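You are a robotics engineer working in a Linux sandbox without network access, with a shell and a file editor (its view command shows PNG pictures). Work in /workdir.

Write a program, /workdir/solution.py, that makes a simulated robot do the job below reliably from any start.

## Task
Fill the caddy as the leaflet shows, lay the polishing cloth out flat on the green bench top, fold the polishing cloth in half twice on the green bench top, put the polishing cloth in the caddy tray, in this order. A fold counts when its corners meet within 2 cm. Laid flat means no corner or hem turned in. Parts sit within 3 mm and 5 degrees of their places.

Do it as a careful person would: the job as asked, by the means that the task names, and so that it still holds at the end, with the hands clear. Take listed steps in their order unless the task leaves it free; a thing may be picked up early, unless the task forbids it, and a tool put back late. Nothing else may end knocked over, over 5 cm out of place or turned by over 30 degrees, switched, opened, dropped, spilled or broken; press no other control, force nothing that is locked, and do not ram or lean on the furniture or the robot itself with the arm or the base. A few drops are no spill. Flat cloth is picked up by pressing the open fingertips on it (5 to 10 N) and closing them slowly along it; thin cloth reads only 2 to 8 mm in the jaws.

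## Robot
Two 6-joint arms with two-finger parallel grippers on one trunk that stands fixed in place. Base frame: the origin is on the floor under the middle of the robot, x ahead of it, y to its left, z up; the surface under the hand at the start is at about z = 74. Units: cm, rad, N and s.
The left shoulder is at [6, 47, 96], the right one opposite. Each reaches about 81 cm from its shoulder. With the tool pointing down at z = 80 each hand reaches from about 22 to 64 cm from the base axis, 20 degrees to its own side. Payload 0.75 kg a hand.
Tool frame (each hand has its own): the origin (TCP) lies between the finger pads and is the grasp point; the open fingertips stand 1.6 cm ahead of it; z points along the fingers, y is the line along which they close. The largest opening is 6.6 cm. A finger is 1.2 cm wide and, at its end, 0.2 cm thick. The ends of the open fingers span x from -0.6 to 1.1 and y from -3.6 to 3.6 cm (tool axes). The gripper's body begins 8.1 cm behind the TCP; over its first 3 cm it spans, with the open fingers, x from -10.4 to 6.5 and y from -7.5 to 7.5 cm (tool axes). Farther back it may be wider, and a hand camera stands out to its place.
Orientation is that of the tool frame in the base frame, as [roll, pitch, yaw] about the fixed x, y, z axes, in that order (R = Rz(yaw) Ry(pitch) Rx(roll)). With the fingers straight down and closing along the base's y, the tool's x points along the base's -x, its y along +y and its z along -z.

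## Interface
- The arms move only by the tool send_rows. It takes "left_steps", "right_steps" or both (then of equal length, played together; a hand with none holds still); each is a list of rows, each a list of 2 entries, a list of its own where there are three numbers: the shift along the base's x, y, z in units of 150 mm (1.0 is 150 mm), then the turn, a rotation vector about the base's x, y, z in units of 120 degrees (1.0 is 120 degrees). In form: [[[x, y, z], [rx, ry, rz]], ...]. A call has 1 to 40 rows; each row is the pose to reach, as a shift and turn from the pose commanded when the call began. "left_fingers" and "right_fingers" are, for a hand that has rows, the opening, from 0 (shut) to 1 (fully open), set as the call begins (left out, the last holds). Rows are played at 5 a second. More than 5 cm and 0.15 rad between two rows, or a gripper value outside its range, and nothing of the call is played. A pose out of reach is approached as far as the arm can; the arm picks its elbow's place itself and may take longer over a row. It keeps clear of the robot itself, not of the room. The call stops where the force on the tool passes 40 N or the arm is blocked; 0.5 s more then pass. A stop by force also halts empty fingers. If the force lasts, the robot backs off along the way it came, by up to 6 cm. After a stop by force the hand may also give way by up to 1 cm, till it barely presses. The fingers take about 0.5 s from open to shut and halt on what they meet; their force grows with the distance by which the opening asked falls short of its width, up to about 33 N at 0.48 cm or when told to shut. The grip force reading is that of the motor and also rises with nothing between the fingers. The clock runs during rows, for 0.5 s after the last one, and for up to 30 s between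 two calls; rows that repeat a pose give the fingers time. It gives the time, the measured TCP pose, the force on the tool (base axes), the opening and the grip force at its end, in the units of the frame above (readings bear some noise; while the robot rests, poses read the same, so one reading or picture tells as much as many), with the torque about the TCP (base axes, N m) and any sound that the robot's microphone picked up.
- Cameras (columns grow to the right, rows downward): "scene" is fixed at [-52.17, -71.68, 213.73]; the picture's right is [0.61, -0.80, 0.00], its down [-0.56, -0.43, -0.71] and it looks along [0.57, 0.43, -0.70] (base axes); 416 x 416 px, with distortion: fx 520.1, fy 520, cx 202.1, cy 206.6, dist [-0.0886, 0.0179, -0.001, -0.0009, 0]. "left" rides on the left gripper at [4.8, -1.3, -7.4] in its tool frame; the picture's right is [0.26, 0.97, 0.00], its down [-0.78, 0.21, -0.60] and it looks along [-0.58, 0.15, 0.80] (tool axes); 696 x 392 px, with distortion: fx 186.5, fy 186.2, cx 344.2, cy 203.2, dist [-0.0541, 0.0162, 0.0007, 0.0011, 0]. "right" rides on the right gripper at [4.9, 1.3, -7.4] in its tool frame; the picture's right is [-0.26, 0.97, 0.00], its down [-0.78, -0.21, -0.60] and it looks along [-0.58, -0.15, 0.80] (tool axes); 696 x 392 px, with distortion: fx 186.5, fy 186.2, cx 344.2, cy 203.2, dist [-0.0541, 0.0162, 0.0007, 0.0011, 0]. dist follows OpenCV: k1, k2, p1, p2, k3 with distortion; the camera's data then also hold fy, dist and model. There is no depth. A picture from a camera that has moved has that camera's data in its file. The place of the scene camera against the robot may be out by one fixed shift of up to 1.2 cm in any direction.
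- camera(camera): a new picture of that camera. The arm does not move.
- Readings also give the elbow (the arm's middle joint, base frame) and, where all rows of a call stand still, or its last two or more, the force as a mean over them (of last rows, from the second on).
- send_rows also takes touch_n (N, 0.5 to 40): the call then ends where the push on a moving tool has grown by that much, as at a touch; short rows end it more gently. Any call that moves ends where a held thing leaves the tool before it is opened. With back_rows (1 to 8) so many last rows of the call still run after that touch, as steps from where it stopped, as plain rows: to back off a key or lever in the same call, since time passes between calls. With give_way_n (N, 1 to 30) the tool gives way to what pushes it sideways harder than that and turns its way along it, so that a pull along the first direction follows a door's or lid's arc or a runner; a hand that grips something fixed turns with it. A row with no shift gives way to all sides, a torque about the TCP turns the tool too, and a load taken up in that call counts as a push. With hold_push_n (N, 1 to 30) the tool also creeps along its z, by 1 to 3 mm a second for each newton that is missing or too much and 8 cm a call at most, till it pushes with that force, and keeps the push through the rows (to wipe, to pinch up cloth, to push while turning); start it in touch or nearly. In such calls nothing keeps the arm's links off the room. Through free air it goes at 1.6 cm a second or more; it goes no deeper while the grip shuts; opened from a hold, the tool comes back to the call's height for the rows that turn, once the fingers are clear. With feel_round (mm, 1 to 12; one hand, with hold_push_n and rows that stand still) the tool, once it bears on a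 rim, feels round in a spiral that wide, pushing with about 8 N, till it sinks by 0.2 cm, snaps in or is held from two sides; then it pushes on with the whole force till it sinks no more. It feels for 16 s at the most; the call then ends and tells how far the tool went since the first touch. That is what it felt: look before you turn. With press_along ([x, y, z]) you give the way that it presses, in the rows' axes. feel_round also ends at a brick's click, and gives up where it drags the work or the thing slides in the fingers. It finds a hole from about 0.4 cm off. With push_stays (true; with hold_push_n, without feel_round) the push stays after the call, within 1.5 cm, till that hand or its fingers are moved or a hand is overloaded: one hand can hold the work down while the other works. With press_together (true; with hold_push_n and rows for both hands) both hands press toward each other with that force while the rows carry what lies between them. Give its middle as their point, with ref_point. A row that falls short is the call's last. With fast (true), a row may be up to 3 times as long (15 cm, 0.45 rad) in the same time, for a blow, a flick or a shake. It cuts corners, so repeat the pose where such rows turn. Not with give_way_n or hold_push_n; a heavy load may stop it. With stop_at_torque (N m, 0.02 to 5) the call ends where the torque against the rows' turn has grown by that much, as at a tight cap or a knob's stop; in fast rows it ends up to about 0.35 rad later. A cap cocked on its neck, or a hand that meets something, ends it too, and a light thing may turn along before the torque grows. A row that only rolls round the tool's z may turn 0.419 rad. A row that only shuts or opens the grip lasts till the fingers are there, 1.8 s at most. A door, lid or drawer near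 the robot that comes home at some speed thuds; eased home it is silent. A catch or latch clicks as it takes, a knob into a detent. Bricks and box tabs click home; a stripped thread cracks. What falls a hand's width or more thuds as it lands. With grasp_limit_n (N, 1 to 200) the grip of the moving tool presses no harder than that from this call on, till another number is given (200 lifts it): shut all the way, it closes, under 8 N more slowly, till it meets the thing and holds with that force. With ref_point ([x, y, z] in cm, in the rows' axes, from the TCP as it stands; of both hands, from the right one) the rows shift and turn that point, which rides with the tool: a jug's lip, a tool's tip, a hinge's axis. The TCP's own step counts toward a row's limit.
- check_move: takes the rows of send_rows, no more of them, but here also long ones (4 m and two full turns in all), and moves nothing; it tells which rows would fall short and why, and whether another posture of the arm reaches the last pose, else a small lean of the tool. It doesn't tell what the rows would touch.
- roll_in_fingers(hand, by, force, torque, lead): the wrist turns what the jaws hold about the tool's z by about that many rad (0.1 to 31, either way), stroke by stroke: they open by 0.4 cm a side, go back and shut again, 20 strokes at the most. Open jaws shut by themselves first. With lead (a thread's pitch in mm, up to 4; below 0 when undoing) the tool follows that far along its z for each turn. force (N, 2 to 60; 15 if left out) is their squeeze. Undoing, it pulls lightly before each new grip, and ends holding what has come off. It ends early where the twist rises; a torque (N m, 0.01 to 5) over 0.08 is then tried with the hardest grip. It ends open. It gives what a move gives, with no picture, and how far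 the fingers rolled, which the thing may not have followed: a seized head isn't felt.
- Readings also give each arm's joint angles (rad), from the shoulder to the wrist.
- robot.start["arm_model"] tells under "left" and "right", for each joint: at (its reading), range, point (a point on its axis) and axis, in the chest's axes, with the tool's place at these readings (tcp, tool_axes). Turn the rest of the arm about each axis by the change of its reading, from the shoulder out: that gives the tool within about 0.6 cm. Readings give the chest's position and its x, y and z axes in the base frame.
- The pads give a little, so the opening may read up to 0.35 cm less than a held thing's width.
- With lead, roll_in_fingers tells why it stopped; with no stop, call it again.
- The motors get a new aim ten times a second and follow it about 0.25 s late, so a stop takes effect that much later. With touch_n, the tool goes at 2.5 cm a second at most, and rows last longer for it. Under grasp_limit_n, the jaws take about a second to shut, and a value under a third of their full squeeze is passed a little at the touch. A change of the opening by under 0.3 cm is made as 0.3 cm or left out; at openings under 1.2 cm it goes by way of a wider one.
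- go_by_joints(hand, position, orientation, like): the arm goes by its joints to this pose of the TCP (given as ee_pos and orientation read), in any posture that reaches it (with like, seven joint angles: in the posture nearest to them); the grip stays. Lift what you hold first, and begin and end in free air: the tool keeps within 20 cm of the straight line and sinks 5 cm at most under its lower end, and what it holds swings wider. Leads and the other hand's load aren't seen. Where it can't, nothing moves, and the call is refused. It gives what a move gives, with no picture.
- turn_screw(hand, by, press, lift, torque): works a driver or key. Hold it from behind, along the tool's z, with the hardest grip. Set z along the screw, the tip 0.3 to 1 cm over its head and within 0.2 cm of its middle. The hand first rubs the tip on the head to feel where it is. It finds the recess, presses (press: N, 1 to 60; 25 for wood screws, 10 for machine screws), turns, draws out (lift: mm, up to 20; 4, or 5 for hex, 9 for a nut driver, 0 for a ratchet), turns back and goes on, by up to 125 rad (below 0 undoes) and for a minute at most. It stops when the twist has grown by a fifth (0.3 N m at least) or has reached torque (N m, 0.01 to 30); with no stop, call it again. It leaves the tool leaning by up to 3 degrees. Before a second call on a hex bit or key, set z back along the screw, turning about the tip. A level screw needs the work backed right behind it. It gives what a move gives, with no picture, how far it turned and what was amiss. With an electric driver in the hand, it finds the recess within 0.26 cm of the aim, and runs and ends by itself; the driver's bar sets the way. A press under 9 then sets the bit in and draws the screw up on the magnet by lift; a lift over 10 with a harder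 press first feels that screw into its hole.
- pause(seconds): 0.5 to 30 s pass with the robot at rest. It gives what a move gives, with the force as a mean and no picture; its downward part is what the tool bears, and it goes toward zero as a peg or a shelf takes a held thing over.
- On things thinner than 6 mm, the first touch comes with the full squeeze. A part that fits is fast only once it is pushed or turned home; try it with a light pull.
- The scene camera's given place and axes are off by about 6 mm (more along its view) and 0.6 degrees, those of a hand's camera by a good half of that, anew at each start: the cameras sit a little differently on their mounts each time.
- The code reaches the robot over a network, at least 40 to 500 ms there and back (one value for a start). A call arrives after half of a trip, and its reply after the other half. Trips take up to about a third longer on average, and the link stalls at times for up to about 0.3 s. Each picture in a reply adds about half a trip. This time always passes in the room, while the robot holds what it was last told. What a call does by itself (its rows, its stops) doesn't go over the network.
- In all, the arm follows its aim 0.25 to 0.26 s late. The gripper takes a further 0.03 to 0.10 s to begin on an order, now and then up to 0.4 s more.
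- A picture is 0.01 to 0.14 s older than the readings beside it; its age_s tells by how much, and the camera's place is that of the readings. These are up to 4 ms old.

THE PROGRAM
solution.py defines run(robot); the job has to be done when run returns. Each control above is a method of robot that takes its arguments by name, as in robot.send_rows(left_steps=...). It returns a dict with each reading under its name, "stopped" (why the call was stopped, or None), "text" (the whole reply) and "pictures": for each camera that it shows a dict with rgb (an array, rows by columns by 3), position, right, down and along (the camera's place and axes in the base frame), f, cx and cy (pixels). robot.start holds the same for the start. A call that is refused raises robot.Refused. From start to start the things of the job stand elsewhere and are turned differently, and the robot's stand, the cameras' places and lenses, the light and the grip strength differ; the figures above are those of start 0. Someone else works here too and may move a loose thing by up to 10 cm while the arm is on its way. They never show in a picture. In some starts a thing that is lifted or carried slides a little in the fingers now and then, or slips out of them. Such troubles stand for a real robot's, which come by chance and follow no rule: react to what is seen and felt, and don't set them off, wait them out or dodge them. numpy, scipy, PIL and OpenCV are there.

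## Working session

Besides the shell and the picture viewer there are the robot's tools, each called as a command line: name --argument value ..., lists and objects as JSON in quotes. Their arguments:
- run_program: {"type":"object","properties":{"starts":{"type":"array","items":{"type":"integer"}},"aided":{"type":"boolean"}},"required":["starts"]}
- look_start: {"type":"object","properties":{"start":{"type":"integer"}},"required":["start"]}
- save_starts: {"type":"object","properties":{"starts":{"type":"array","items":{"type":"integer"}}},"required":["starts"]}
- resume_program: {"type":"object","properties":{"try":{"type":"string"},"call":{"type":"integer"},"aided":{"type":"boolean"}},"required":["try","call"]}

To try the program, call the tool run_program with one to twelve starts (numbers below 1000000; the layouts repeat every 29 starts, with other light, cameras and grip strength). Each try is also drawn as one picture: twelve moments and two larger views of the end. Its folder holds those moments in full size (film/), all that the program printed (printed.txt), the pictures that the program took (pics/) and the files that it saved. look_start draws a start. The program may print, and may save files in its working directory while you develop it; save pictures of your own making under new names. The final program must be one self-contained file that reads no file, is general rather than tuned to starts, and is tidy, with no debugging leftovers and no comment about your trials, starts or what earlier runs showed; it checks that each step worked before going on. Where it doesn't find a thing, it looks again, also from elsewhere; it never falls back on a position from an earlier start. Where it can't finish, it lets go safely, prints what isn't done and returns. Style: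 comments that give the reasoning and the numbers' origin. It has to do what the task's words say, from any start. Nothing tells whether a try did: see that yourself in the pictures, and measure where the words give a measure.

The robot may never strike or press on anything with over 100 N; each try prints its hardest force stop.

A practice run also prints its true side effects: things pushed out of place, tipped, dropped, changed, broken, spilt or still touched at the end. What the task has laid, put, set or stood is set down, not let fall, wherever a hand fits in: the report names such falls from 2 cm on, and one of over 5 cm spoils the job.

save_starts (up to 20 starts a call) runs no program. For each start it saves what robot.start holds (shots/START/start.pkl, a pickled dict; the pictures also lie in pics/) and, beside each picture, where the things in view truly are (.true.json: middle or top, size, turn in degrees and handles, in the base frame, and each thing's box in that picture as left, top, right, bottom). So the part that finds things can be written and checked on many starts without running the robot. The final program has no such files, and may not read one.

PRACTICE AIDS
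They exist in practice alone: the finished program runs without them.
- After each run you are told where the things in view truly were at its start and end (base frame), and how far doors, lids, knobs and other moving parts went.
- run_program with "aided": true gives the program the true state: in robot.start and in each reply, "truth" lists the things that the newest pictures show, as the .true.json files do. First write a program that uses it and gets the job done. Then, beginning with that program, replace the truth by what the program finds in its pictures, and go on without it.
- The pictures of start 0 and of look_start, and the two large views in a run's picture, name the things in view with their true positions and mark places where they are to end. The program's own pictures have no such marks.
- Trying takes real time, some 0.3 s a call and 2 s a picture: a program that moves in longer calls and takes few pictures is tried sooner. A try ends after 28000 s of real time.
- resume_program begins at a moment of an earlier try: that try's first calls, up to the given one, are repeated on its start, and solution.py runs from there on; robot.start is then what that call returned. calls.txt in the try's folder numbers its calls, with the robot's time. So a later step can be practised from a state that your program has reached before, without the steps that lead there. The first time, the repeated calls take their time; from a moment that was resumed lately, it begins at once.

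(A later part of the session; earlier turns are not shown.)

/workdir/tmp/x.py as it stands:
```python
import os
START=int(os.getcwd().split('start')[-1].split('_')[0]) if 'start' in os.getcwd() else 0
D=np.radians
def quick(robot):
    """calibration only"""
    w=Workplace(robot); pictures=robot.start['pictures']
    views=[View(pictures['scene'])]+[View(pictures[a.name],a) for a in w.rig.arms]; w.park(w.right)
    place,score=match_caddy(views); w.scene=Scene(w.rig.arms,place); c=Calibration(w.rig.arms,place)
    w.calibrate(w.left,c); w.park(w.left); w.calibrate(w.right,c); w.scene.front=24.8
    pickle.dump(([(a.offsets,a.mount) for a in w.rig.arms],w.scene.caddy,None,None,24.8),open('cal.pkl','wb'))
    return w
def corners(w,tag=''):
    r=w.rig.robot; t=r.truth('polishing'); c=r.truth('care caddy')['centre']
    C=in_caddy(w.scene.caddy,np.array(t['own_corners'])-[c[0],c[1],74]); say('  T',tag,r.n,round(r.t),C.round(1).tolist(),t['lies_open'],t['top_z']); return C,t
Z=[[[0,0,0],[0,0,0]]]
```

View /workdir/tmp/v.png

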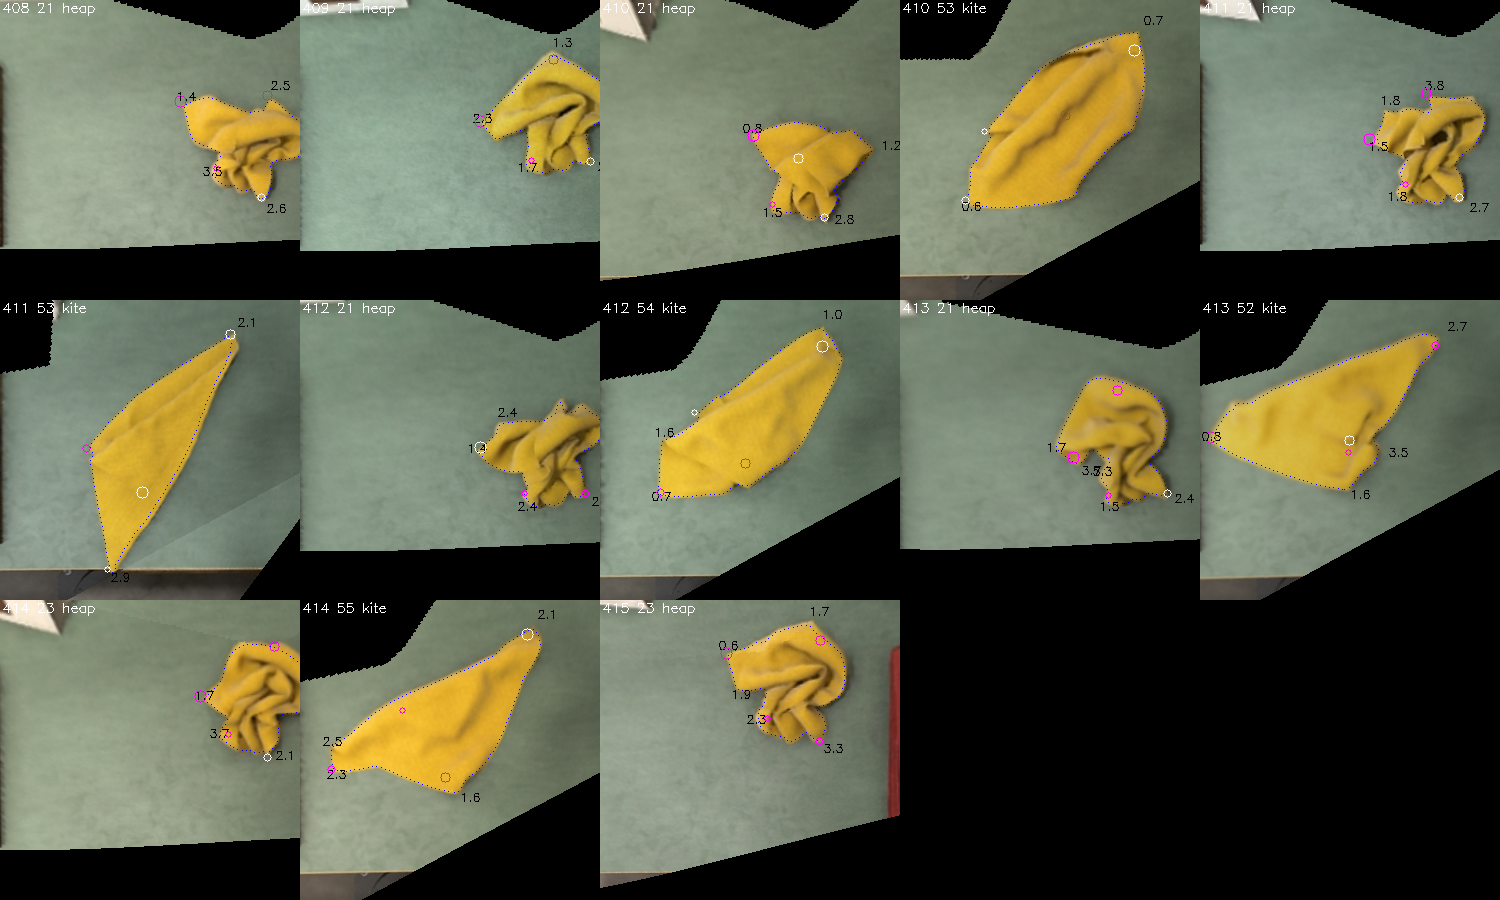

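```bash
cd /workdir
cat src/a_geom.py
```

```text
import cv2
import numpy as np
from scipy.ndimage import gaussian_filter, gaussian_filter1d
from scipy.optimize import least_squares
from scipy.spatial.transform import Rotation

# Lengths are in cm and angles in rad unless a name or a comment says degrees.

BENCH_Z = 74.0                        # the bench top, from the robot's description
UP = np.array([0.0, 0.0, 1.0])


class Trouble(Exception):
    """A step that could not be done, with the reason."""


# ---------------------------------------------------------------- geometry

def rot_x(a):
    c, s = np.cos(a), np.sin(a)
    return np.array([[1, 0, 0], [0, c, -s], [0, s, c]])


def rot_y(a):
    c, s = np.cos(a), np.sin(a)
    return np.array([[c, 0, s], [0, 1, 0], [-s, 0, c]])


def rot_z(a):
    c, s = np.cos(a), np.sin(a)
    return np.array([[c, -s, 0], [s, c, 0], [0, 0, 1]])


def rot_of(vector):
    return cv2.Rodrigues(np.asarray(vector, float))[0]


def vector_of(rot):
    return Rotation.from_matrix(rot).as_rotvec()


def wrap(a, period=2 * np.pi):
    return (a + period / 2) % period - period / 2


def norm(v):
    return np.linalg.norm(v, axis=-1)


def unit(v):
    v = np.asarray(v, float)
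    return v / (norm(v)[..., None] + 1e-12)


def heading(v):
    return np.arctan2(v[1], v[0])


def flat(angle):
    """The level unit vector with this heading."""
    return np.array([np.cos(angle), np.sin(angle), 0.0])


def at_height(p, z):
    return np.array([p[0], p[1], z], float)


def turn_onto(a, b):
    """The least rotation that takes the unit vector a to b."""
    return rot_of(unit(np.cross(a, b)) * np.arctan2(norm(np.cross(a, b)), a @ b))


def frame_of(axis):
    """A rotation that takes the upward direction to the axis and keeps y level."""
    return rot_z(heading(axis)) @ rot_y(np.arccos(np.clip(axis[2], -1, 1)))


def tool(yaw, tilt=0.0, roll=0.0):
    """Fingers down, raised by tilt toward the heading yaw, then rolled about themselves.

    Without roll the jaws close level and across that heading, and the camera is behind them.
    """
    return rot_z(yaw) @ rot_y(-tilt) @ np.diag([-1.0, 1.0, -1.0]) @ rot_z(roll)


def aimed(target, distance, yaw, tilt, roll=0.0):
    """The tool pose that points at the target, which the camera then sees clear of the fingers."""
    rot = tool(yaw, np.radians(tilt), np.radians(roll))
    return np.asarray(target, float) - rot[:, 2] * distance, rot


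def lifted(pose, height):
    return pose[0] + UP * height, pose[1]


def blend(a, b, t):
    """The pose (position, rotation) a share t of the way from a to b."""
    return a[0] + (b[0] - a[0]) * t, rot_of(vector_of(b[1] @ a[1].T) * t) @ a[1]


def given_pose(picture):
    """A camera's position and axes (right, down, along) as its picture gives them."""
    axes = np.array([picture["right"], picture["down"], picture["along"]], float).T
    return np.array(picture["position"], float), Rotation.from_matrix(axes).as_matrix()


def eased(count):
    """Shares of a way for count rows: slow at both ends, so the soft joints don't overshoot."""
    speed = np.minimum(1.0, np.minimum(np.arange(1, count + 1) / 2, np.arange(count, 0, -1) / 3))
    return np.cumsum(speed) / speed.sum()


# ---------------------------------------------------------------- arms

# Link lengths as robot.start["arm_model"] gives them.
UPPER_ARM = np.array([5.955, 0.0, 30.0])
FOREARM, WRIST_TO_TCP = 30.0, 20.0
LINK_TO_TOOL = np.array([[0.0, 0.0, 1.0], [0.0, 1.0, 0.0], [-1.0, 0.0, 0.0]])
TIP = 1.6                             # the fingertips stand this far ahead of the TCP
MAX_OPENING = 6.6
# Half the width of each joint's friction band: how far the command must lead before it moves.
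FRICTION = np.radians([0.11, 0.9, 0.43, 0.15, 0.15, 0.12])


class Arm:
    """One arm: its kinematics, its state and the corrections found for its readings."""

    def __init__(self, name, start):
        self.name = name
        self.side = 1.0 if name == "left" else -1.0
        model = start["arm_model"][name]
        self.shoulder = np.array(start["chest position"]) + model["point"][1]
        self.limits = np.delete(np.array(model["range"]), 2, axis=0)    # the third is a dummy
        self.offsets = np.zeros(6)    # true joint angles less the read ones
        self.mount = np.zeros(6)      # shift and turn of the camera on its mount (tool axes)
        self.friction = FRICTION.copy()
        self.lead = np.zeros(6)       # the side of its friction band on which each joint rests
        self.read(start)
        self.command = self.forward(self.q)
        self.goal = self.pose
        (p, rot), (eye, axes) = self.pose, given_pose(start["pictures"][name])
        self.eye = (rot.T @ (eye - p), rot.T @ axes)      # the camera's given place on the tool

    def links(self, q):
        """Elbow, wrist, TCP and the tool's rotation at the joint angles q."""
        turn = -self.side
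        rot = rot_z(turn * q[0]) @ rot_y(q[1])
        elbow = self.shoulder + rot @ UPPER_ARM
        rot = rot @ rot_y(q[2] - np.pi / 2)
        wrist = elbow + rot[:, 0] * FOREARM
        rot = rot @ rot_x(turn * q[3]) @ rot_y(q[4]) @ rot_x(turn * q[5])
        return elbow, wrist, wrist + rot[:, 0] * WRIST_TO_TCP, rot @ LINK_TO_TOOL

    def forward(self, q):
        return self.links(q)[2:]

    def camera(self, q):
        """The true pose of the hand's camera at the joint readings q."""
        p, rot = self.forward(q + self.offsets)
        return p + rot @ (self.eye[0] + self.mount[:3]), rot @ rot_of(self.mount[3:]) @ self.eye[1]

    def inverse(self, pose, like=None):
        """Joint angles for a pose, elbow up and the wrist nearest to like; None out of reach."""
        turn = -self.side
        w = pose[0] - pose[1][:, 2] * WRIST_TO_TCP - self.shoulder
        out, upper = np.hypot(w[0], w[1]), norm(UPPER_ARM)
        cosine = (upper ** 2 + w @ w - FOREARM ** 2) / (2 * upper * norm(w))
        if abs(cosine) > 1:
            return None
        rise = np.arctan2(w[2], out) + np.arccos(cosine)
        fore = np.arctan2(w[2] - upper * np.sin(rise), out - upper * np.cos(rise))
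        q1 = np.pi / 2 - np.arctan2(UPPER_ARM[0], UPPER_ARM[2]) - rise
        m = (rot_z(heading(w)) @ rot_y(-fore)).T @ pose[1] @ LINK_TO_TOOL.T
        q = np.array([turn * heading(w), q1, np.pi / 2 - fore - q1,
                      turn * np.arctan2(m[1, 0], -m[2, 0]), np.arccos(np.clip(m[0, 0], -1, 1)),
                      turn * np.arctan2(m[0, 1], m[0, 2])])
        flipped = np.r_[q[:3], wrap(q[3] + np.pi), -q[4], wrap(q[5] + np.pi)]
        if like is None:              # the forearm rolled as little as possible
            return q if abs(q[3]) <= np.pi / 2 else flipped
        return min((q, flipped), key=lambda c: np.abs(c - like).sum())

    def within_limits(self, q):
        """Whether joint angles keep 1 cm from the stretched arm, and a margin to the limits."""
        return q[2] > 0.55 and np.all(q > self.limits[:, 0] + 0.1) and np.all(q < self.limits[:, 1] - 0.1)

    def reaches(self, pose, like=None):
        q = self.inverse(pose, like)
        return q is not None and self.within_limits(q)

    def read(self, reply):
        value = lambda key: reply[self.name + "_" + key]
        self.q = np.delete(np.array(value("joint angles")), 2)
        # The pose is read more finely than the angles are, so the angles are refined from it.
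        fine = self.inverse((np.array(value("ee_pos")),
                             Rotation.from_euler("xyz", value("orientation")).as_matrix()), self.q)
        if fine is not None and np.abs(fine - self.q).max() < 0.006:
            self.q = fine
        self.width = value("gripper_width")
        self.grip = value("grip_force")
        self.force = np.array(value("force"))

    @property
    def angles(self):
        return self.q + self.offsets

    @property
    def pose(self):
        """Where the tool truly is, as far as the calibration knows."""
        return self.forward(self.angles)

    def bearing(self, point):
        return heading(point - self.shoulder)

    def line(self, *poses, speed=15.0):
        """Joint angles, one set a row, for straight moves through the poses at speed cm/s."""
        poses = [self.goal, *poses]
        spans = [max(norm(b[0] - a[0]) / (speed / 5), norm(vector_of(b[1] @ a[1].T)) / 0.11, 1e-6)
                 for a, b in zip(poses, poses[1:])]
        ends = np.r_[0, np.cumsum(spans)]
        path = []
        for t in eased(int(np.ceil(ends[-1] + 1.5)) if ends[-1] > 0.3 else 1) * ends[-1]:
            i = min(np.searchsorted(ends, t, "right"), len(spans)) - 1
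            path.append(blend(poses[i], poses[i + 1], (t - ends[i]) / spans[i]))
        return self.follow(path)

    def follow(self, poses):
        path, q = [], self.angles
        for pose in poses:
            q = self.inverse(pose, q)
            if q is None:
                raise Trouble(f"the {self.name} hand can't reach {np.round(pose[0])}")
            path.append(q)
        return path

    def swing(self, *poses, speed=18.0):
        """Like line, but straight in the joints: safe through the wrist's singular posture."""
        qs = [self.angles] + [self.inverse(pose) for pose in poses]
        if any(q is None for q in qs):
            raise Trouble(f"the {self.name} hand can't reach {np.round(poses[-1][0])}")
        dense = np.vstack([np.linspace(a, b, 20)[:-1] for a, b in zip(qs, qs[1:])] + [qs[-1]])
        way = [self.forward(q) for q in dense]
        ends = np.r_[0, np.cumsum([max(norm(b[0] - a[0]) / (speed / 5), np.abs(dq).max() / 0.2,
                                       norm(vector_of(b[1] @ a[1].T)) / 0.11, 1e-6)
                                   for a, b, dq in zip(way, way[1:], np.diff(dense, axis=0))])]
        shares = eased(int(np.ceil(ends[-1] + 1.5))) * ends[-1]
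        return list(np.array([np.interp(shares, ends, column) for column in dense.T]).T)

    def commands(self, path):
        """The poses to command for a path: each joint is led by its friction band."""
        out, before = [], self.angles
        for q in path:
            moving = np.abs(q - before) > 4e-4
            self.lead = np.where(moving, np.sign(q - before), self.lead)
            before = np.where(moving, q, before)
            out.append(self.forward(q - self.offsets + self.friction * self.lead))
        return out

    def resync(self):
        """Take the command to be what it must be if the arm rests freely where it is read."""
        self.command = self.forward(self.q + self.friction * self.lead)


class Rig:
    """The robot's calls, in true poses."""

    def __init__(self, robot):
        self.robot = robot
        self.left, self.right = Arm("left", robot.start), Arm("right", robot.start)
        self.arms = (self.left, self.right)

    def update(self, reply):
        for arm in self.arms:
            arm.read(reply)

    def play(self, paths, opening=None, hold=0, free=True, **options):
        """Play {arm: path} together and return why the robot stopped, or None.

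        opening is {arm: cm}; hold repeats the last row; free=False says that the hand may
        lean on something, so that where it rests tells nothing about its command.
        """
        count = max(len(path) for path in paths.values())
        plans = {}
        for arm, path in paths.items():
            path = np.array([arm.angles, *path])
            shares = np.linspace(0, len(path) - 1, count + 1)[1:]
            rows = np.array([np.interp(shares, np.arange(len(path)), c) for c in path.T]).T
            plans[arm] = [arm.command] + arm.commands(rows)
            arm.goal = arm.forward(rows[-1])
        # A row may be 5 cm and 0.15 rad long at most; longer ones are cut for both hands alike.
        cuts = [max(int(max(norm(p[i + 1][0] - p[i][0]) / 4.9,
                            norm(vector_of(p[i + 1][1] @ p[i][1].T)) / 0.147)) + 1
                    for p in plans.values()) for i in range(count)]
        for arm, p in plans.items():
            plans[arm] = [blend(p[i], p[i + 1], (k + 1) / n)
                          for i, n in enumerate(cuts) for k in range(n)] + p[-1:] * hold
        for arm, cm in (opening or {}).items():
            options[arm.name + "_fingers"] = float(np.clip(cm / MAX_OPENING, 0, 1))
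        stopped = None
        for first in range(0, sum(cuts) + hold, 40):
            for arm, plan in plans.items():
                chunk, (p0, rot0) = plan[first:first + 40], arm.command
                options[arm.name + "_steps"] = [
                    [((p - p0) / 15).tolist(), (vector_of(rot @ rot0.T) / np.radians(120)).tolist()]
                    for p, rot in chunk]
                arm.command = chunk[-1]
            reply = self.robot.send_rows(**options)
            self.update(reply)
            stopped = reply["stopped"] or ("out of reach" if "out of reach" in reply["text"] else None)
            if stopped:
                break
        for arm in plans:
            if free or stopped:
                arm.resync()
            if stopped:
                arm.goal = arm.pose
        return stopped

    def look(self, arm=None):
        """A new picture from an arm's camera, or from the scene camera."""
        name = arm.name if arm else "scene"
        return View(self.robot.camera(camera=name)["pictures"][name], arm)

    def move(self, arm, *poses, speed=15.0, opening=None, **options):
        return self.play({arm: arm.line(*poses, speed=speed)},
                         None if opening is None else {arm: opening}, **options)

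    def swing(self, arm, *poses, speed=18.0, opening=None, **options):
        return self.play({arm: arm.swing(*poses, speed=speed)},
                         None if opening is None else {arm: opening}, **options)

    def jaws(self, arm, opening, rows=3, **options):
        """Open or shut the jaws with the command left as it is."""
        reply = self.robot.send_rows(**{
            arm.name + "_steps": [[[0, 0, 0], [0, 0, 0]]] * rows,
            arm.name + "_fingers": float(np.clip(opening / MAX_OPENING, 0, 1))}, **options)
        self.update(reply)

    def settle(self, arm, pose, tolerance=0.1, tries=4):
        """Correct the last millimetres, in free air, till the tool is at the pose."""
        for _ in range(tries):
            now = arm.pose
            if norm(now[0] - pose[0]) + 8 * norm(vector_of(now[1] @ pose[1].T)) < tolerance:
                break
            before, aim, lead = arm.angles, arm.follow([pose])[0], arm.lead
            aim = np.where(np.abs(aim - before) > 0.001, aim, before)
            if self.play({arm: [aim]}, hold=1):
                break
            # A joint that turned round and went too far has less friction than was thought.
            over = (arm.angles - aim) * arm.lead * (arm.lead == -lead)
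            arm.friction = np.clip(arm.friction - 0.3 * over, 0.2 * FRICTION, 1.4 * FRICTION)
            arm.resync()
        arm.goal = pose

    def shut(self, arm):
        """Shut the jaws and wait till they have come to rest."""
        self.jaws(arm, 0)
        for _ in range(8):
            before = arm.width
            self.jaws(arm, 0, rows=2)
            if before - arm.width < 0.03 and arm.grip > 6:
                break
```

```bash
cd /workdir && cat src/g_work.py src/e_scene.py; sed -n 1,60p src/k_fold.py; cat tmp/mock.py tmp/mockrun.py
```

```text
# ---------------------------------------------------------------- getting to know the workplace

# Views as the point looked at (from the caddy's middle), the distance, the heading (degrees off
# the bearing from the shoulder), the tilt and the roll. Those of the caddy differ in every joint,
# so that the calibration can tell the joints' errors apart.
CADDY_VIEWS = {
    "left": [((4, 0), 26, 0, 10, 0), ((4, 0), 22, 0, 28, 60), ((8, 0), 17, 0, 20, -70),
             ((4, 0), 22, -69, 25, 0), ((4, 0), 22, 57, 25, 0)],
    "right": [((4, 0), 38, 0, 50, 0), ((4, 0), 34, -17, 48, 60), ((4, 0), 34, 11, 48, -60)]}
BOARD_VIEWS = [((16, 16), 24, 12, 18, 0), ((10, 22), 23, -63, 25, 0), ((-9, 22), 23, -78, 15, 0),
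               ((-9, 22), 23, 90, 20, 0), ((8, 24), 23, 65, 25, 0)]
WIDER_VIEWS = [((14, 38), 24, 30, 22, 0), ((-4, 42), 24, 0, 15, 0), ((-4, 40), 24, -70, 22, 0),
               ((20, 4), 22, 20, 30, 0), ((14, -20), 28, 0, 42, 0), ((-6, -22), 26, 0, 35, 0),
               ((-12, 4), 22, 60, 15, 0)]
ABOVE_ALL = BENCH_Z + 17              # the TCP is clear of every bottle at this height


class Workplace:
    """The rig, and what its cameras have found out about the arms and the bench."""

    def __init__(self, robot):
        self.rig = Rig(robot)
        self.left, self.right = self.rig.arms
        self.scene = None

    def go(self, arm, pose, opening=None, load=None, speed=20.0):
        """Move through free air to the pose; load is the bottle in the hand."""
        balls = hand_balls(max(arm.width, opening or 0))
        if load:
            balls = np.vstack([balls, load.balls()])
        for _ in range(3):
            poses = self.scene.route(arm, pose, balls, load) if self.scene else [pose]
            stopped = self.rig.swing(arm, *poses, opening=opening, speed=speed, hold=2)
            # A row that falls short ends its call, but the way can be taken up from there.
            if stopped != "out of reach":
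                break
        if stopped and norm(arm.pose[0] - pose[0]) > 1.5:
            raise Trouble(f"the {arm.name} hand was stopped on its way: {stopped}")

    def park(self, arm):
        """Bring a hand up and to its own side, out of the other's way."""
        self.go(arm, (arm.shoulder + [30, 8 * arm.side, 4], tool(0.25 * arm.side)))

    def views(self, arm, table):
        """The pictures from those of a table's views that the arm reaches, one at a time."""
        for (dx, dy), distance, turn, tilt, roll in table:
            target = at_height(self.scene.caddy[:2] + [dx, dy], BENCH_Z + 2)
            pose = aimed(target, distance, arm.bearing(target) + np.radians(turn), tilt, roll)
            if arm.reaches(pose):
                self.go(arm, pose, opening=0, speed=24)
                yield self.rig.look(arm)

    def get_acquainted(self):
        """Find the caddy, calibrate both arms on it, then find the bottles."""
        pictures = self.rig.robot.start["pictures"]
        views = [View(pictures["scene"])] + [View(pictures[arm.name], arm) for arm in self.rig.arms]
        self.park(self.right)
        place, score = match_caddy(views)
        for y in (25, 5, 45):
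            if score < 0.45:
                self.go(self.left, aimed([45, y, BENCH_Z], 30, self.left.bearing([45, y, 0]), 12), opening=0)
                views.append(self.rig.look(self.left))
                place, score = match_caddy(views)
        if score < 0.3:
            raise Trouble("the caddy was not found")
        self.scene = Scene(self.rig.arms, place)
        calibration = Calibration(self.rig.arms, place)
        views = self.calibrate(self.left, calibration) + list(self.views(self.left, BOARD_VIEWS))
        self.park(self.left)
        self.calibrate(self.right, calibration)
        self.park(self.right)
        for view in views:
            view.refresh()
        self.find_bottles(views)

    def calibrate(self, arm, calibration):
        views, used = [], 0
        for view in self.views(arm, CADDY_VIEWS[arm.name] * 2):
            views.append(view)
            used += calibration.add(view)
            self.scene.caddy = calibration.place
            if used == len(CADDY_VIEWS[arm.name]):
                break
        if used < 2:
            raise Trouble(f"the {arm.name} camera didn't make out the caddy")
        return views

    def caddy_in(self, view, reaches, spread):
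        """The caddy's origin and rotation as this view shows them, and how many edge points fit."""
        (p, axes), _, count = register(view, self.scene.caddy, reaches, spread, self.scene.known())
        rot = view.pose[1] @ axes.T
        say("  count", count)
        return view.pose[0] - rot @ p, rot, count

    def look_again(self):
        """Find everything anew, after something has turned out not to be where it was."""
        scene = self.scene
        views = list(self.views(self.left, CADDY_VIEWS["left"][:1]))
        scene.caddy = match_caddy(views + [self.rig.look()])[0]
        views += self.views(self.left, CADDY_VIEWS["left"][1:])
        scene.caddy = match_caddy(views)[0]
        for bottle in scene.bottles:
            bottle.base = scene.hole(bottle) if bottle.seated else None
        poses = [self.caddy_in(view, (8, 5, 3, 2.5), (1.0, 0.03)) for view in views]
        places = [[*p[:2], heading(rot[:, 0])] for p, rot, count in poses if count >= 35]
        if not places:
            raise Trouble("the caddy was not found again")
        scene.caddy = np.median(places, axis=0)
        self.find_bottles(views + list(self.views(self.left, BOARD_VIEWS)))

    def find_bottles(self, views):
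        """Find the bottles in the views, with more views and farther afield if one is missing."""
        scene = self.scene
        scene.find_furniture(views)
        for bottle in scene.bottles:
            bottle.base, bottle.axis = scene.hole(bottle), UP
            bottle.seated = bottle.seated and bottle.sits_in_hole(views)
            bottle.base = bottle.base if bottle.seated else None
        for span, least in (((-16, 45), 0.5), ((-42, 60), 0.3)):
            # The white stick is the hardest to tell, so the others are ruled out first.
            missing = sorted((b for b in scene.bottles if b.base is None), key=lambda b: b.colour is None)
            if missing and least < 0.5:
                views = views + list(self.views(self.left, WIDER_VIEWS))
            for bottle in missing:
                if bottle.search(views, np.arange(20, 80, 0.9), scene.caddy[1] + np.arange(*span, 0.9)) < least:
                    bottle.base = None
                else:
                    bottle.straighten()


# ---------------------------------------------------------------- what stands in the way

BOARD_HALF, BOARD_TOP = np.array([16.0, 5.0]), 1.2
LEAFLET_HALF, LEAFLET_HEIGHT, LEAFLET_DEPTH = 21.0, 26.5, 13.4      # an A3 sheet leaning back


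def hand_balls(opening):
    """The hand as balls in tool axes: rows of x, y, z and radius."""
    balls = []
    for z in (TIP, 0.8, 0.0, -1.0, -2.2, -3.5, -5.0, -6.5):        # the fingers' wedges
        back = TIP - z
        xs = np.linspace(-0.6 - 0.195 * back, min(0.9 + 0.3 * back, 2.9), 3)
        balls += [(x, side * (opening / 2 + y), z, 0.0) for x in xs for side in (1, -1)
                  for y in (0.0, min(0.25 + 0.37 * back, 2.6))]
    # The body as the robot's description gives it, the camera's housing and the wrist.
    balls += [(x, y, -8.7, 1.0) for x in np.linspace(-9.8, 5.9, 9) for y in np.linspace(-6.9, 6.9, 8)]
    balls += [(x, y, -11.0, 1.0) for x in (-9.8, 5.9) for y in np.linspace(-6.9, 6.9, 8)]
    balls += [(5.8, y, -7.0, 1.2) for y in (-3.0, -1.0, 1.0, 3.0)]
    return np.array(balls + [(0, 0, z, 4.5) for z in (-13, -17, -21)])


class Scene:
    """Where the caddy, the board, the leaflet and the bottles are, and how to keep clear of them."""

    def __init__(self, arms, caddy):
        self.arms, self.caddy = arms, caddy
        self.board = self.leaflet = self.front = None
        self.bottles = [Bottle(name, self) for name in BOTTLES]

    def find_furniture(self, views):
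        """Find the bench's front edge, the board beside the caddy and the leaflet behind it."""
        xs, ys = np.arange(10, 95, 0.5), self.caddy[1] + np.arange(-45, 60, 0.5)

        def board(x, y):
            outside = np.maximum(np.abs(x) - BOARD_HALF[0], np.abs(y) - BOARD_HALF[1])
            return outside < 0, 2.0 * ((outside > 0.3) & (outside < 2))

        def leaflet(x, y):
            within = np.abs(y) < LEAFLET_HALF
            return (within & (x > 0.2) & (x < 1.8),
                    within & (x < -0.2) & (x > -1.8) | ~within & (np.abs(y) < 24) & (np.abs(x + 0.5) < 1.5))

        def paper(view):
            return ramp(view.sat, 0.3, 0.22) * ramp(view.val, 140, 170) * (1 - view.bench()), view.bench()

        votes = votes_from_above(views, lambda view: (wood(view), view.bench()), xs, ys, BENCH_Z + BOARD_TOP)
        votes[0][self.caddy_distance(grid(xs, ys, BENCH_Z)) < 0.5] = -1
        place, score = match_shape(votes, xs, ys, board, 20, np.radians(np.arange(-44, 45, 2)))
        self.board = place if score > 0.8 else None
        votes = votes_from_above(views, paper, xs, ys, BENCH_Z)
        # The front edge is where the green begins.
        green = np.tanh(votes[1][xs < self.caddy[0]] / 2).mean(1)
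        self.front = xs[np.cumsum(green + 0.2).argmin()] + 0.25
        place, score = match_shape([np.tanh(v / 2) for v in votes], xs, ys, leaflet, 25,
                                   np.radians(np.arange(-44, 45, 2)))
        self.leaflet = place if score > 0.25 else None

    def caddy_distance(self, points):
        origin, rot = caddy_pose(self.caddy)
        p = (points - origin) @ rot
        whole = box_distance(np.concatenate([np.abs(p[..., :2]) - CADDY_HALF, p[..., 2:] - CADDY_TOP], -1))
        inner = CADDY_HALF - CADDY_WALL
        in_tray = np.minimum.reduce([p[..., 0] + inner[0], BLOCK_X - p[..., 0], inner[1] - np.abs(p[..., 1])])
        over_tray = np.minimum(np.hypot(in_tray, np.maximum(p[..., 2] - CADDY_TOP, 0)), p[..., 2] - CADDY_FLOOR)
        return np.where(in_tray > 0, over_tray, whole)

    def hole(self, bottle):
        """Where the bottle's base belongs."""
        return in_caddy(self.caddy, (HOLE_X, HOLES[bottle.name][0], CADDY_FLOOR))

    def move_caddy(self, place):
        self.caddy = place
        for bottle in self.bottles:
            if bottle.seated:
                bottle.base = self.hole(bottle)

    def known(self, but=None):
        return [b for b in self.bottles if b is not but and b.base is not None]

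    def distance(self, points, skip=None, caddy=True):
        """From points to the nearest thing, with one bottle left out."""
        out = [points[..., 2] - BENCH_Z] + ([self.caddy_distance(points)] if caddy else [])
        for arm in self.arms:         # the robot's platform and the arms' feet, from the pictures
            p = points - arm.shoulder
            out += [box_distance(np.stack([p[..., 0] - 11.5, p[..., 2] + 12.5], -1)),
                    box_distance(np.stack([norm(p[..., :2]) - 8.5, p[..., 2] - 4.0], -1))]
        if self.board is not None:
            p = (points - at_height(self.board, BENCH_Z)) @ rot_z(self.board[2])
            out.append(box_distance(np.concatenate(
                [np.abs(p[..., :2]) - BOARD_HALF - 0.15, p[..., 2:] - BOARD_TOP], -1)))
        if self.leaflet is not None:
            x, y, z = np.moveaxis((points - at_height(self.leaflet, BENCH_Z)) @ rot_z(self.leaflet[2]), -1, 0)
            front = (z * LEAFLET_DEPTH - x * LEAFLET_HEIGHT) / np.hypot(LEAFLET_DEPTH, LEAFLET_HEIGHT)
            out.append(box_distance(np.stack([front, np.abs(y) - LEAFLET_HALF - 0.5, z - LEAFLET_HEIGHT], -1)))
        out += [bottle.distance(points) for bottle in self.known(skip)]
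        return np.minimum.reduce(out)

    def clearance(self, poses, balls, skip=None):
        """For each tool pose, the least gap between the balls that ride on it and the scene."""
        points = np.array([p + balls[:, :3] @ rot.T for p, rot in poses])
        return (self.distance(points, skip) - balls[:, 3]).min(1)

    def uncovered(self, view, but):
        """1 for the pixels that show neither the fingers nor a known bottle other than but."""
        mask = view.free.copy()
        for bottle in self.known(but):
            pixels = view.project(bottle.rims())
            if pixels.min() > -9e3:
                cv2.fillConvexPoly(mask, cv2.convexHull(pixels.astype(np.int32)), 0)
        return mask

    @staticmethod
    def raised(arm, pose, height):
        """The pose so much higher, and nearer as far as need be: higher up the arm reaches less far."""
        p = pose[0] + UP * height
        for _ in range(15):
            if arm.reaches((p, pose[1])):
                break
            p = p - flat(arm.bearing(p))
        return p, pose[1]

    def route(self, arm, goal, balls, skip=None):
        """Poses that lead the arm to the goal clear of things: straight if so, else over them."""
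        ends = min(self.clearance([arm.pose, goal], balls, skip).min(), 1.5)
        best = (-np.inf, [goal])
        for first, last in ((0, 0), (0, 4), (4, 0), (4, 4), (9, 4), (4, 9), (9, 9), (14, 9), (14, 14), (19, 19)):
            poses = [self.raised(arm, pose, height)
                     for pose, height in ((arm.pose, first), (goal, last)) if height] + [goal]
            try:
                path = np.array([arm.angles] + arm.swing(*poses, speed=8))
            except Trouble:
                continue
            gaps = self.clearance([arm.forward(q) for q in path], balls, skip)
            # Near the ends the gap can't be wider than it is there; on the way it should be 2 cm.
            way = np.array([arm.forward(q)[0] for q in path])
            away = np.minimum(norm(way - way[0]), norm(way - way[-1]))
            short = (gaps - np.minimum(2.0, ends - 0.25 + 0.3 * away)).min()
            if short >= 0:
                return poses
            best = max(best, (short, poses), key=lambda b: b[0])
        return best[1]


# ---------------------------------------------------------------- spreading and folding the cloth

NEAR_X = 27.5                         # where the spread cloth's near edge is to lie


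def mirrored(direction, normal):
    return direction - 2 * normal * (direction @ normal)


class Folding(Handling):
    """Spreads the cloth, folds it twice and lays it in the tray."""

    def __init__(self, work):
        super().__init__(work)
        # The cloth's left edge: clear of the caddy, and where both hands reach it.
        self.edge = min(self.scene.caddy[1] - 15, 0.0)
        self.near = np.array([48, self.scene.caddy[1] - 53, BENCH_Z])
        self.random = np.random.default_rng(0)

    def spot(self, x, across, height):
        """A point so far to the right of the cloth's left edge and so high over the bench."""
        return np.array([x, self.edge - across, BENCH_Z + height])

    def look(self, tag=""):
        self.work.park(self.left)
        outline = self.survey(self.near)
        self.near = outline.middle
        corners, gap = outline.quadrangle()
        dump(self, outline, tag); say("LOOK", tag, self.rig.robot.n, self.rig.robot.t, len(outline.views), round(outline.area / SIDE ** 2, 3), norm(corners - np.roll(corners, 1, 0)), gap, true_cloth(self))
        return outline

    @staticmethod
    def measures(outline, long, short):
        """The outline's corners if it is a clean rectangle of that size, else None."""
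        corners, gap = outline.quadrangle()
        sides = norm(corners - np.roll(corners, -1, 0))
        square = abs(norm(corners[0] - corners[2]) - norm(corners[1] - corners[3])) < 2.5
        if square and gap < 1.2 and np.abs(sides - [long, short] * 2).max() < 1.2:
            return corners
        return None

    def pairs(self, outline, tips):
        """Places (cost, for the left hand, for the right hand) from which the cloth hangs open."""
        count = len(outline.points)
        for doubt, tip, inward, i in tips:
            for other, *there, _ in tips:       # two neighbouring corners
                chord = np.linspace(tip, there[0], 20)
                off = abs(norm(there[0] - tip) - SIDE)
                if off < 5:
                    yield doubt + other + 0.3 * off + 0.2 * np.abs(outline.depth(chord)).mean(), (tip, inward), there
            # With a corner and a point about a side's length on, the corner's other hem hangs free.
            for way in (1, -1):
                run = (i + way * np.arange(count)) % count
                j = run[np.argmax(norm(outline.points[run] - tip) > 29)]
                if j != i and not outline.hidden[j]:
                    hem, chord = unit(outline.points[run[20]] - tip), unit(outline.points[j] - tip)
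                    yield 1.8 + 2 * doubt + np.arccos(np.clip(hem @ chord, -1, 1)), (tip, inward), (outline.points[j], outline.inward(j))

import sys; sys.path.insert(0,'/workdir/tmp')
from dev import *
os.makedirs('/tmp/mock',exist_ok=True); os.chdir('/tmp/mock')
import dev
exec(open('/workdir/src/dbg.py').read(),dev.__dict__)
from dev import *
QUIET=[False]
def say(*a):
    if not QUIET[0]: print(*[dev._f(x) for x in a])
dev.say=say
class Mock:
    Refused=RuntimeError
    def __init__(s):
        s.start=START0; s.arms={n:Arm(n,START0) for n in('left','right')}; s.t=0; s.poly=None; s.minq4=9; s.on=None; s.w={'left':6.6,'right':6.6}; s.scene=None; s.gap=99
    def reply(s):
        r=dict(stopped=None,text='',time_s=s.t,truth=[dict(name='care caddy',centre=[44.3,s.scene.caddy[1],75],yaw=-90),dict(name='polishing',own_corners=s.poly[:4].tolist(),lies_open=1,top_z=74)] if s.poly is not None else [])
        for n,a in s.arms.items():
            p,R=a.pose; r.update({n+'_ee_pos':p,n+'_orientation':Rotation.from_matrix(R).as_euler('xyz'),n+'_joint angles':np.insert(a.q,2,0),n+'_gripper_width':s.w[n],n+'_grip_force':20,n+'_force':[0,0,9]})
        return r
    def send_rows(s,**k):
        for n,a in s.arms.items():
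            if n+'_fingers' in k: s.w[n]=k[n+'_fingers']*6.6 or (.2 if a.pose[0][2]<79 or s.w[n]==.2 else 0)
            if n+'_steps' in k:
                p,R=a.pose; assert len(k[n+'_steps'])<=40
                for d,r in k[n+'_steps']:
                    q=a.inverse((p+np.array(d)*15,rot_of(np.array(r)*D(120))@R),a.q)
                    if q is None: print('  MOCK unreachable',n,p+np.array(d)*15); continue
                    if np.abs(q-a.q).max()>.45: print('  MOCK jump',n,a.q,q,a.pose[0])
                    if abs(q[5])>3: print('  MOCK q5',n,q)
                    a.q=q
                    if s.scene:
                        b=hand_balls(s.w[n]); g=s.scene.clearance([a.pose],b[b[:,2]<-3])[0]
                        if g<1: print('  MOCK gap',n,round(g,1),a.pose[0])
                        A=[x.pose[0]+b[:,:3]@x.pose[1].T for x in s.arms.values()]; g=(norm(A[0][:,None]-A[1])-b[:,3]-b[:,3:]).min()
                        if g<1: print('  MOCK hands',round(g,1),a.pose[0])
                rows=len(k[n+'_steps'])
        s.t+=rows/5+.7; return s.reply()
    def camera(s,camera):
        pic=dict(START0['pictures'][camera])
        if camera!='scene':
            a=s.arms[camera]; a.width=s.w[camera]; v=View(pic,a); im=np.zeros((392,696,3),np.uint8); im[:]=(130,150,125)
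            u=v.project(np.linspace(s.poly,np.roll(s.poly,-1,0),30).transpose(1,0,2).reshape(-1,3),spread=30); u=u[u[:,0]>-9e3]
            if len(u): cv2.fillPoly(im,[(u*16).astype(np.int32)],(235,180,40),cv2.LINE_AA,4)
            pic['rgb']=im
        return dict(pictures={camera:pic})
def poly(*p): return np.c_[np.array(p,float),np.full(len(p),74.1)]
def rect(x0,x1,y0,y1): return poly((x0,y0),(x0,y1),(x1,y1),(x1,y0))
def setup(cy):
    m=Mock(); w=Workplace(Spy(m))
    for a in w.rig.arms: a.friction*=0
    w.scene=m.scene=Scene(w.rig.arms,np.array([44.3,cy,0])); w.scene.front=24.8; w.scene.leaflet=np.array([67,cy,0.])
    for b in w.scene.bottles: b.base,b.axis=w.scene.hole(b),UP
    w.park(w.right); return m,w,Folding(w)
if __name__=='__main__':
  for cy in map(int,sys.argv[1:]):
    print('=====',cy); m,w,F=setup(cy); e=F.edge
    for P in (poly((47,cy-42),(40,cy-49),(38,cy-58),(50,cy-63),(56,cy-53),(53,cy-48)), poly((34,e-2),(30,e-20),(58,e-37),(60,e-34),(52,e-5)),poly((28,e),(28,e-22),(52,e-33),(57,e-12))):
        m.poly=P; t=time.time(); O=F.look('x'); t1=time.time(); F.spread_more(O,0); print('cpu',t1-t,time.time()-t1)
    m.poly=rect(27.5,59,e,e-31.5); O,C,P=F.spread(); print(C)
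    look=F.rig.look
    def hook(arm=None):
        if arm and m.w['left']==m.w['right']==.2: m.poly=rect(31,47.5,e+.5,e-31)
        return look(arm)
    F.rig.look=hook; F.fold_once(O,C,P); O=F.look('1'); C=O.quadrangle()[0]; F.fold_again(O,C)
    m.poly=rect(31,47,e,e-16); O=F.look('2'); F.put_in_tray(O,O.quadrangle()[0]); print(m.t)
import sys; sys.path.insert(0,'/workdir/tmp')
from mock import *
m,w,F=setup(int(sys.argv[2]) if len(sys.argv)>2 else 19); m.poly=poly((34,-2),(30,-20),(58,-37),(52,-5))
exec(open('/workdir/tmp/x.py').read()+open('/workdir/'+sys.argv[1]).read(),dev.__dict__); dev.quick=lambda r:w; dev.say=say
dev.main(w.rig.robot)
```

```bash
cd /workdir && grep -n -A16 "^def posture_cost" src/f_plan.py; ls runs/015_start410/film | head -20; python3 - <<'E'
import cv2,numpy as np,glob
F=sorted(glob.glob('runs/015_start410/film/*'))
ims=[cv2.imread(f) for f in F]; print([i.shape for i in ims][:14])
E
sed -n 1,80p src/b_view.py
```

```text
28:def posture_cost(arm, pose, rise):
29-    """How awkward it is to come down on a pose from so high above it; infinite if it can't be done.
30-
31-    The wrist must stay bent, as straightened it is singular and the arm can't follow a line.
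32-    """
33-    cost = 0.0
34-    for at in (pose, lifted(pose, rise)):
35-        q = arm.inverse(at)
36-        if q is None or q[4] < 0.35 or not arm.within_limits(q) or abs(q[5]) > 2.7:
37-            return np.inf
38-        cost = max(cost, 2 * max(0.7 - q[4], 0) + 2 * max(0.75 - q[2], 0) + 0.1 * abs(q[3]) + 0.05 * abs(q[5]))
39-    return cost
40-
41-
42-class Planner:
43-    """Chooses how to take a bottle and where to put it.
44-
00_0s.png
01_16s.png
02_28s.png
03_46s.png
04_59s.png
05_70s.png
06_89s.png
07_105s.png
08_118s.png
09_134s.png
10_151s.png
11_169s.png
[(400, 640, 3), (400, 640, 3), (400, 640, 3), (400, 640, 3), (400, 640, 3), (400, 640, 3), (400, 640, 3), (400, 640, 3), (400, 640, 3), (400, 640, 3), (400, 640, 3), (400, 640, 3)]


# ---------------------------------------------------------------- pictures

BENCH_GREEN = (0.89, 1.0, 0.85)       # the bench's red, green and blue in an average picture


def finger_hull(grow=0.0):
    """Corners of one finger in tool axes, with y measured outward from its inner face.

    A wedge with a round hump on the camera's side, triangulated from the hand cameras.
    """
    hump = [(2.0 + 0.9 * np.cos(a), y, -5.1 + 0.9 * np.sin(a))
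            for a in np.radians([-40, 0, 30, 60, 90]) for y in (0.0, 2.5)]
    rest = [(x, y, TIP) for x in (-0.6, 0.9) for y in (0.0, 0.25)] + [
        (x, y, z) for x, z in ((-2.0, -5.6), (2.2, -6.6), (0.0, -7.5)) for y in (0.0, 2.6)]
    corners = np.array(hump + rest)
    return corners + grow * np.sign(corners - [0.2, 0.1, -3.0])


def colours_of(rgb):
    """Hue in degrees, saturation from 0 to 1 and value from 0 to 255, with the cast taken out.

    The bench is in every picture, so its green serves as the reference for the white balance.
    """
    smooth = cv2.GaussianBlur(rgb, (0, 0), 0.7)
    hue, sat, val = cv2.split(cv2.cvtColor(smooth, cv2.COLOR_RGB2HSV))
    bench = (hue > 62) & (hue < 170) & (sat > 0.08) & (sat < 0.3) & (val > 90) & (val < 240)
    if bench.sum() > 3000:
        smooth *= np.median(smooth[bench][:, 1:2] / smooth[bench], axis=0) * np.float32(BENCH_GREEN)
    return cv2.split(cv2.cvtColor(smooth, cv2.COLOR_RGB2HSV))


def ramp(values, zero, one):
    return np.clip((values - zero) / (one - zero), 0, 1)


class View:
    """One picture, and where its camera truly was as far as the calibration knows."""

    def __init__(self, picture, arm=None):
        self.rgb = np.asarray(picture["rgb"], np.float32)
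        self.size = np.array(self.rgb.shape[1::-1])
        self.focal = np.array([picture["f"], picture.get("fy", picture["f"])], float)
        self.centre = np.array([picture["cx"], picture["cy"]], float)
        self.dist = np.array(picture.get("dist", np.zeros(5)), float)
        self.arm = arm
        self.pose = given_pose(picture)
        self.hue, self.sat, self.val = colours_of(self.rgb)
        self.cache = {}
        self.free = np.ones(self.rgb.shape[:2], np.float32)      # 0 where the fingers hide things
        if arm:
            self.q, self.width = arm.q.copy(), arm.width
            self.refresh()

    def refresh(self):
        """Take up the arm's present calibration."""
        self.pose = self.arm.camera(self.q)
        p, rot = self.arm.forward(self.q + self.arm.offsets)
        self.free[:], self.cache = 1, {}
        for side in (1, -1):
            corners = p + ((finger_hull(0.12) + [0, self.width / 2, 0]) * [1, side, 1]) @ rot.T
            # Points along the edges too, as the corners next to the lens leave the picture.
            shares = np.linspace(0, 1, 12)[:, None, None, None]
            pixels = self.project(corners * shares + corners[:, None] * (1 - shares), spread=20)
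            pixels = pixels[pixels[..., 0] > -9e3]
            cv2.fillConvexPoly(self.free, cv2.convexHull(pixels.astype(np.int32)), 0)

    def project(self, points, pose=None, spread=6.0):
        """Pixels of points; far outside for those behind the camera or beyond its lens model."""
        p, rot = pose or self.pose
        c = (np.asarray(points, float) - p) @ rot
        x, y = np.moveaxis(c[..., :2] / np.maximum(c[..., 2:], 1e-3), -1, 0)
        r2 = x * x + y * y
        k1, k2, p1, p2, _ = self.dist
        gain = 1 + k1 * np.minimum(r2, 6) + k2 * np.minimum(r2, 6) ** 2
        pixels = np.stack([x * gain + 2 * p1 * x * y + p2 * (r2 + 2 * x * x),
                           y * gain + 2 * p2 * x * y + p1 * (r2 + 2 * y * y)], -1)
        pixels = pixels * self.focal + self.centre
        pixels[(r2 > spread) | (c[..., 2] < 0.3)] = -1e4
```

```bash
cd /workdir && python3 - <<'E'
import cv2,numpy as np,glob
F=sorted(glob.glob('runs/015_start410/film/*'))
ims=[cv2.imread(F[i]) for i in (0,5,7,9)]
cv2.imwrite('tmp/v.png',np.vstack([np.hstack(ims[:2]),np.hstack(ims[2:])]))
E
```

```text
(no output)
```

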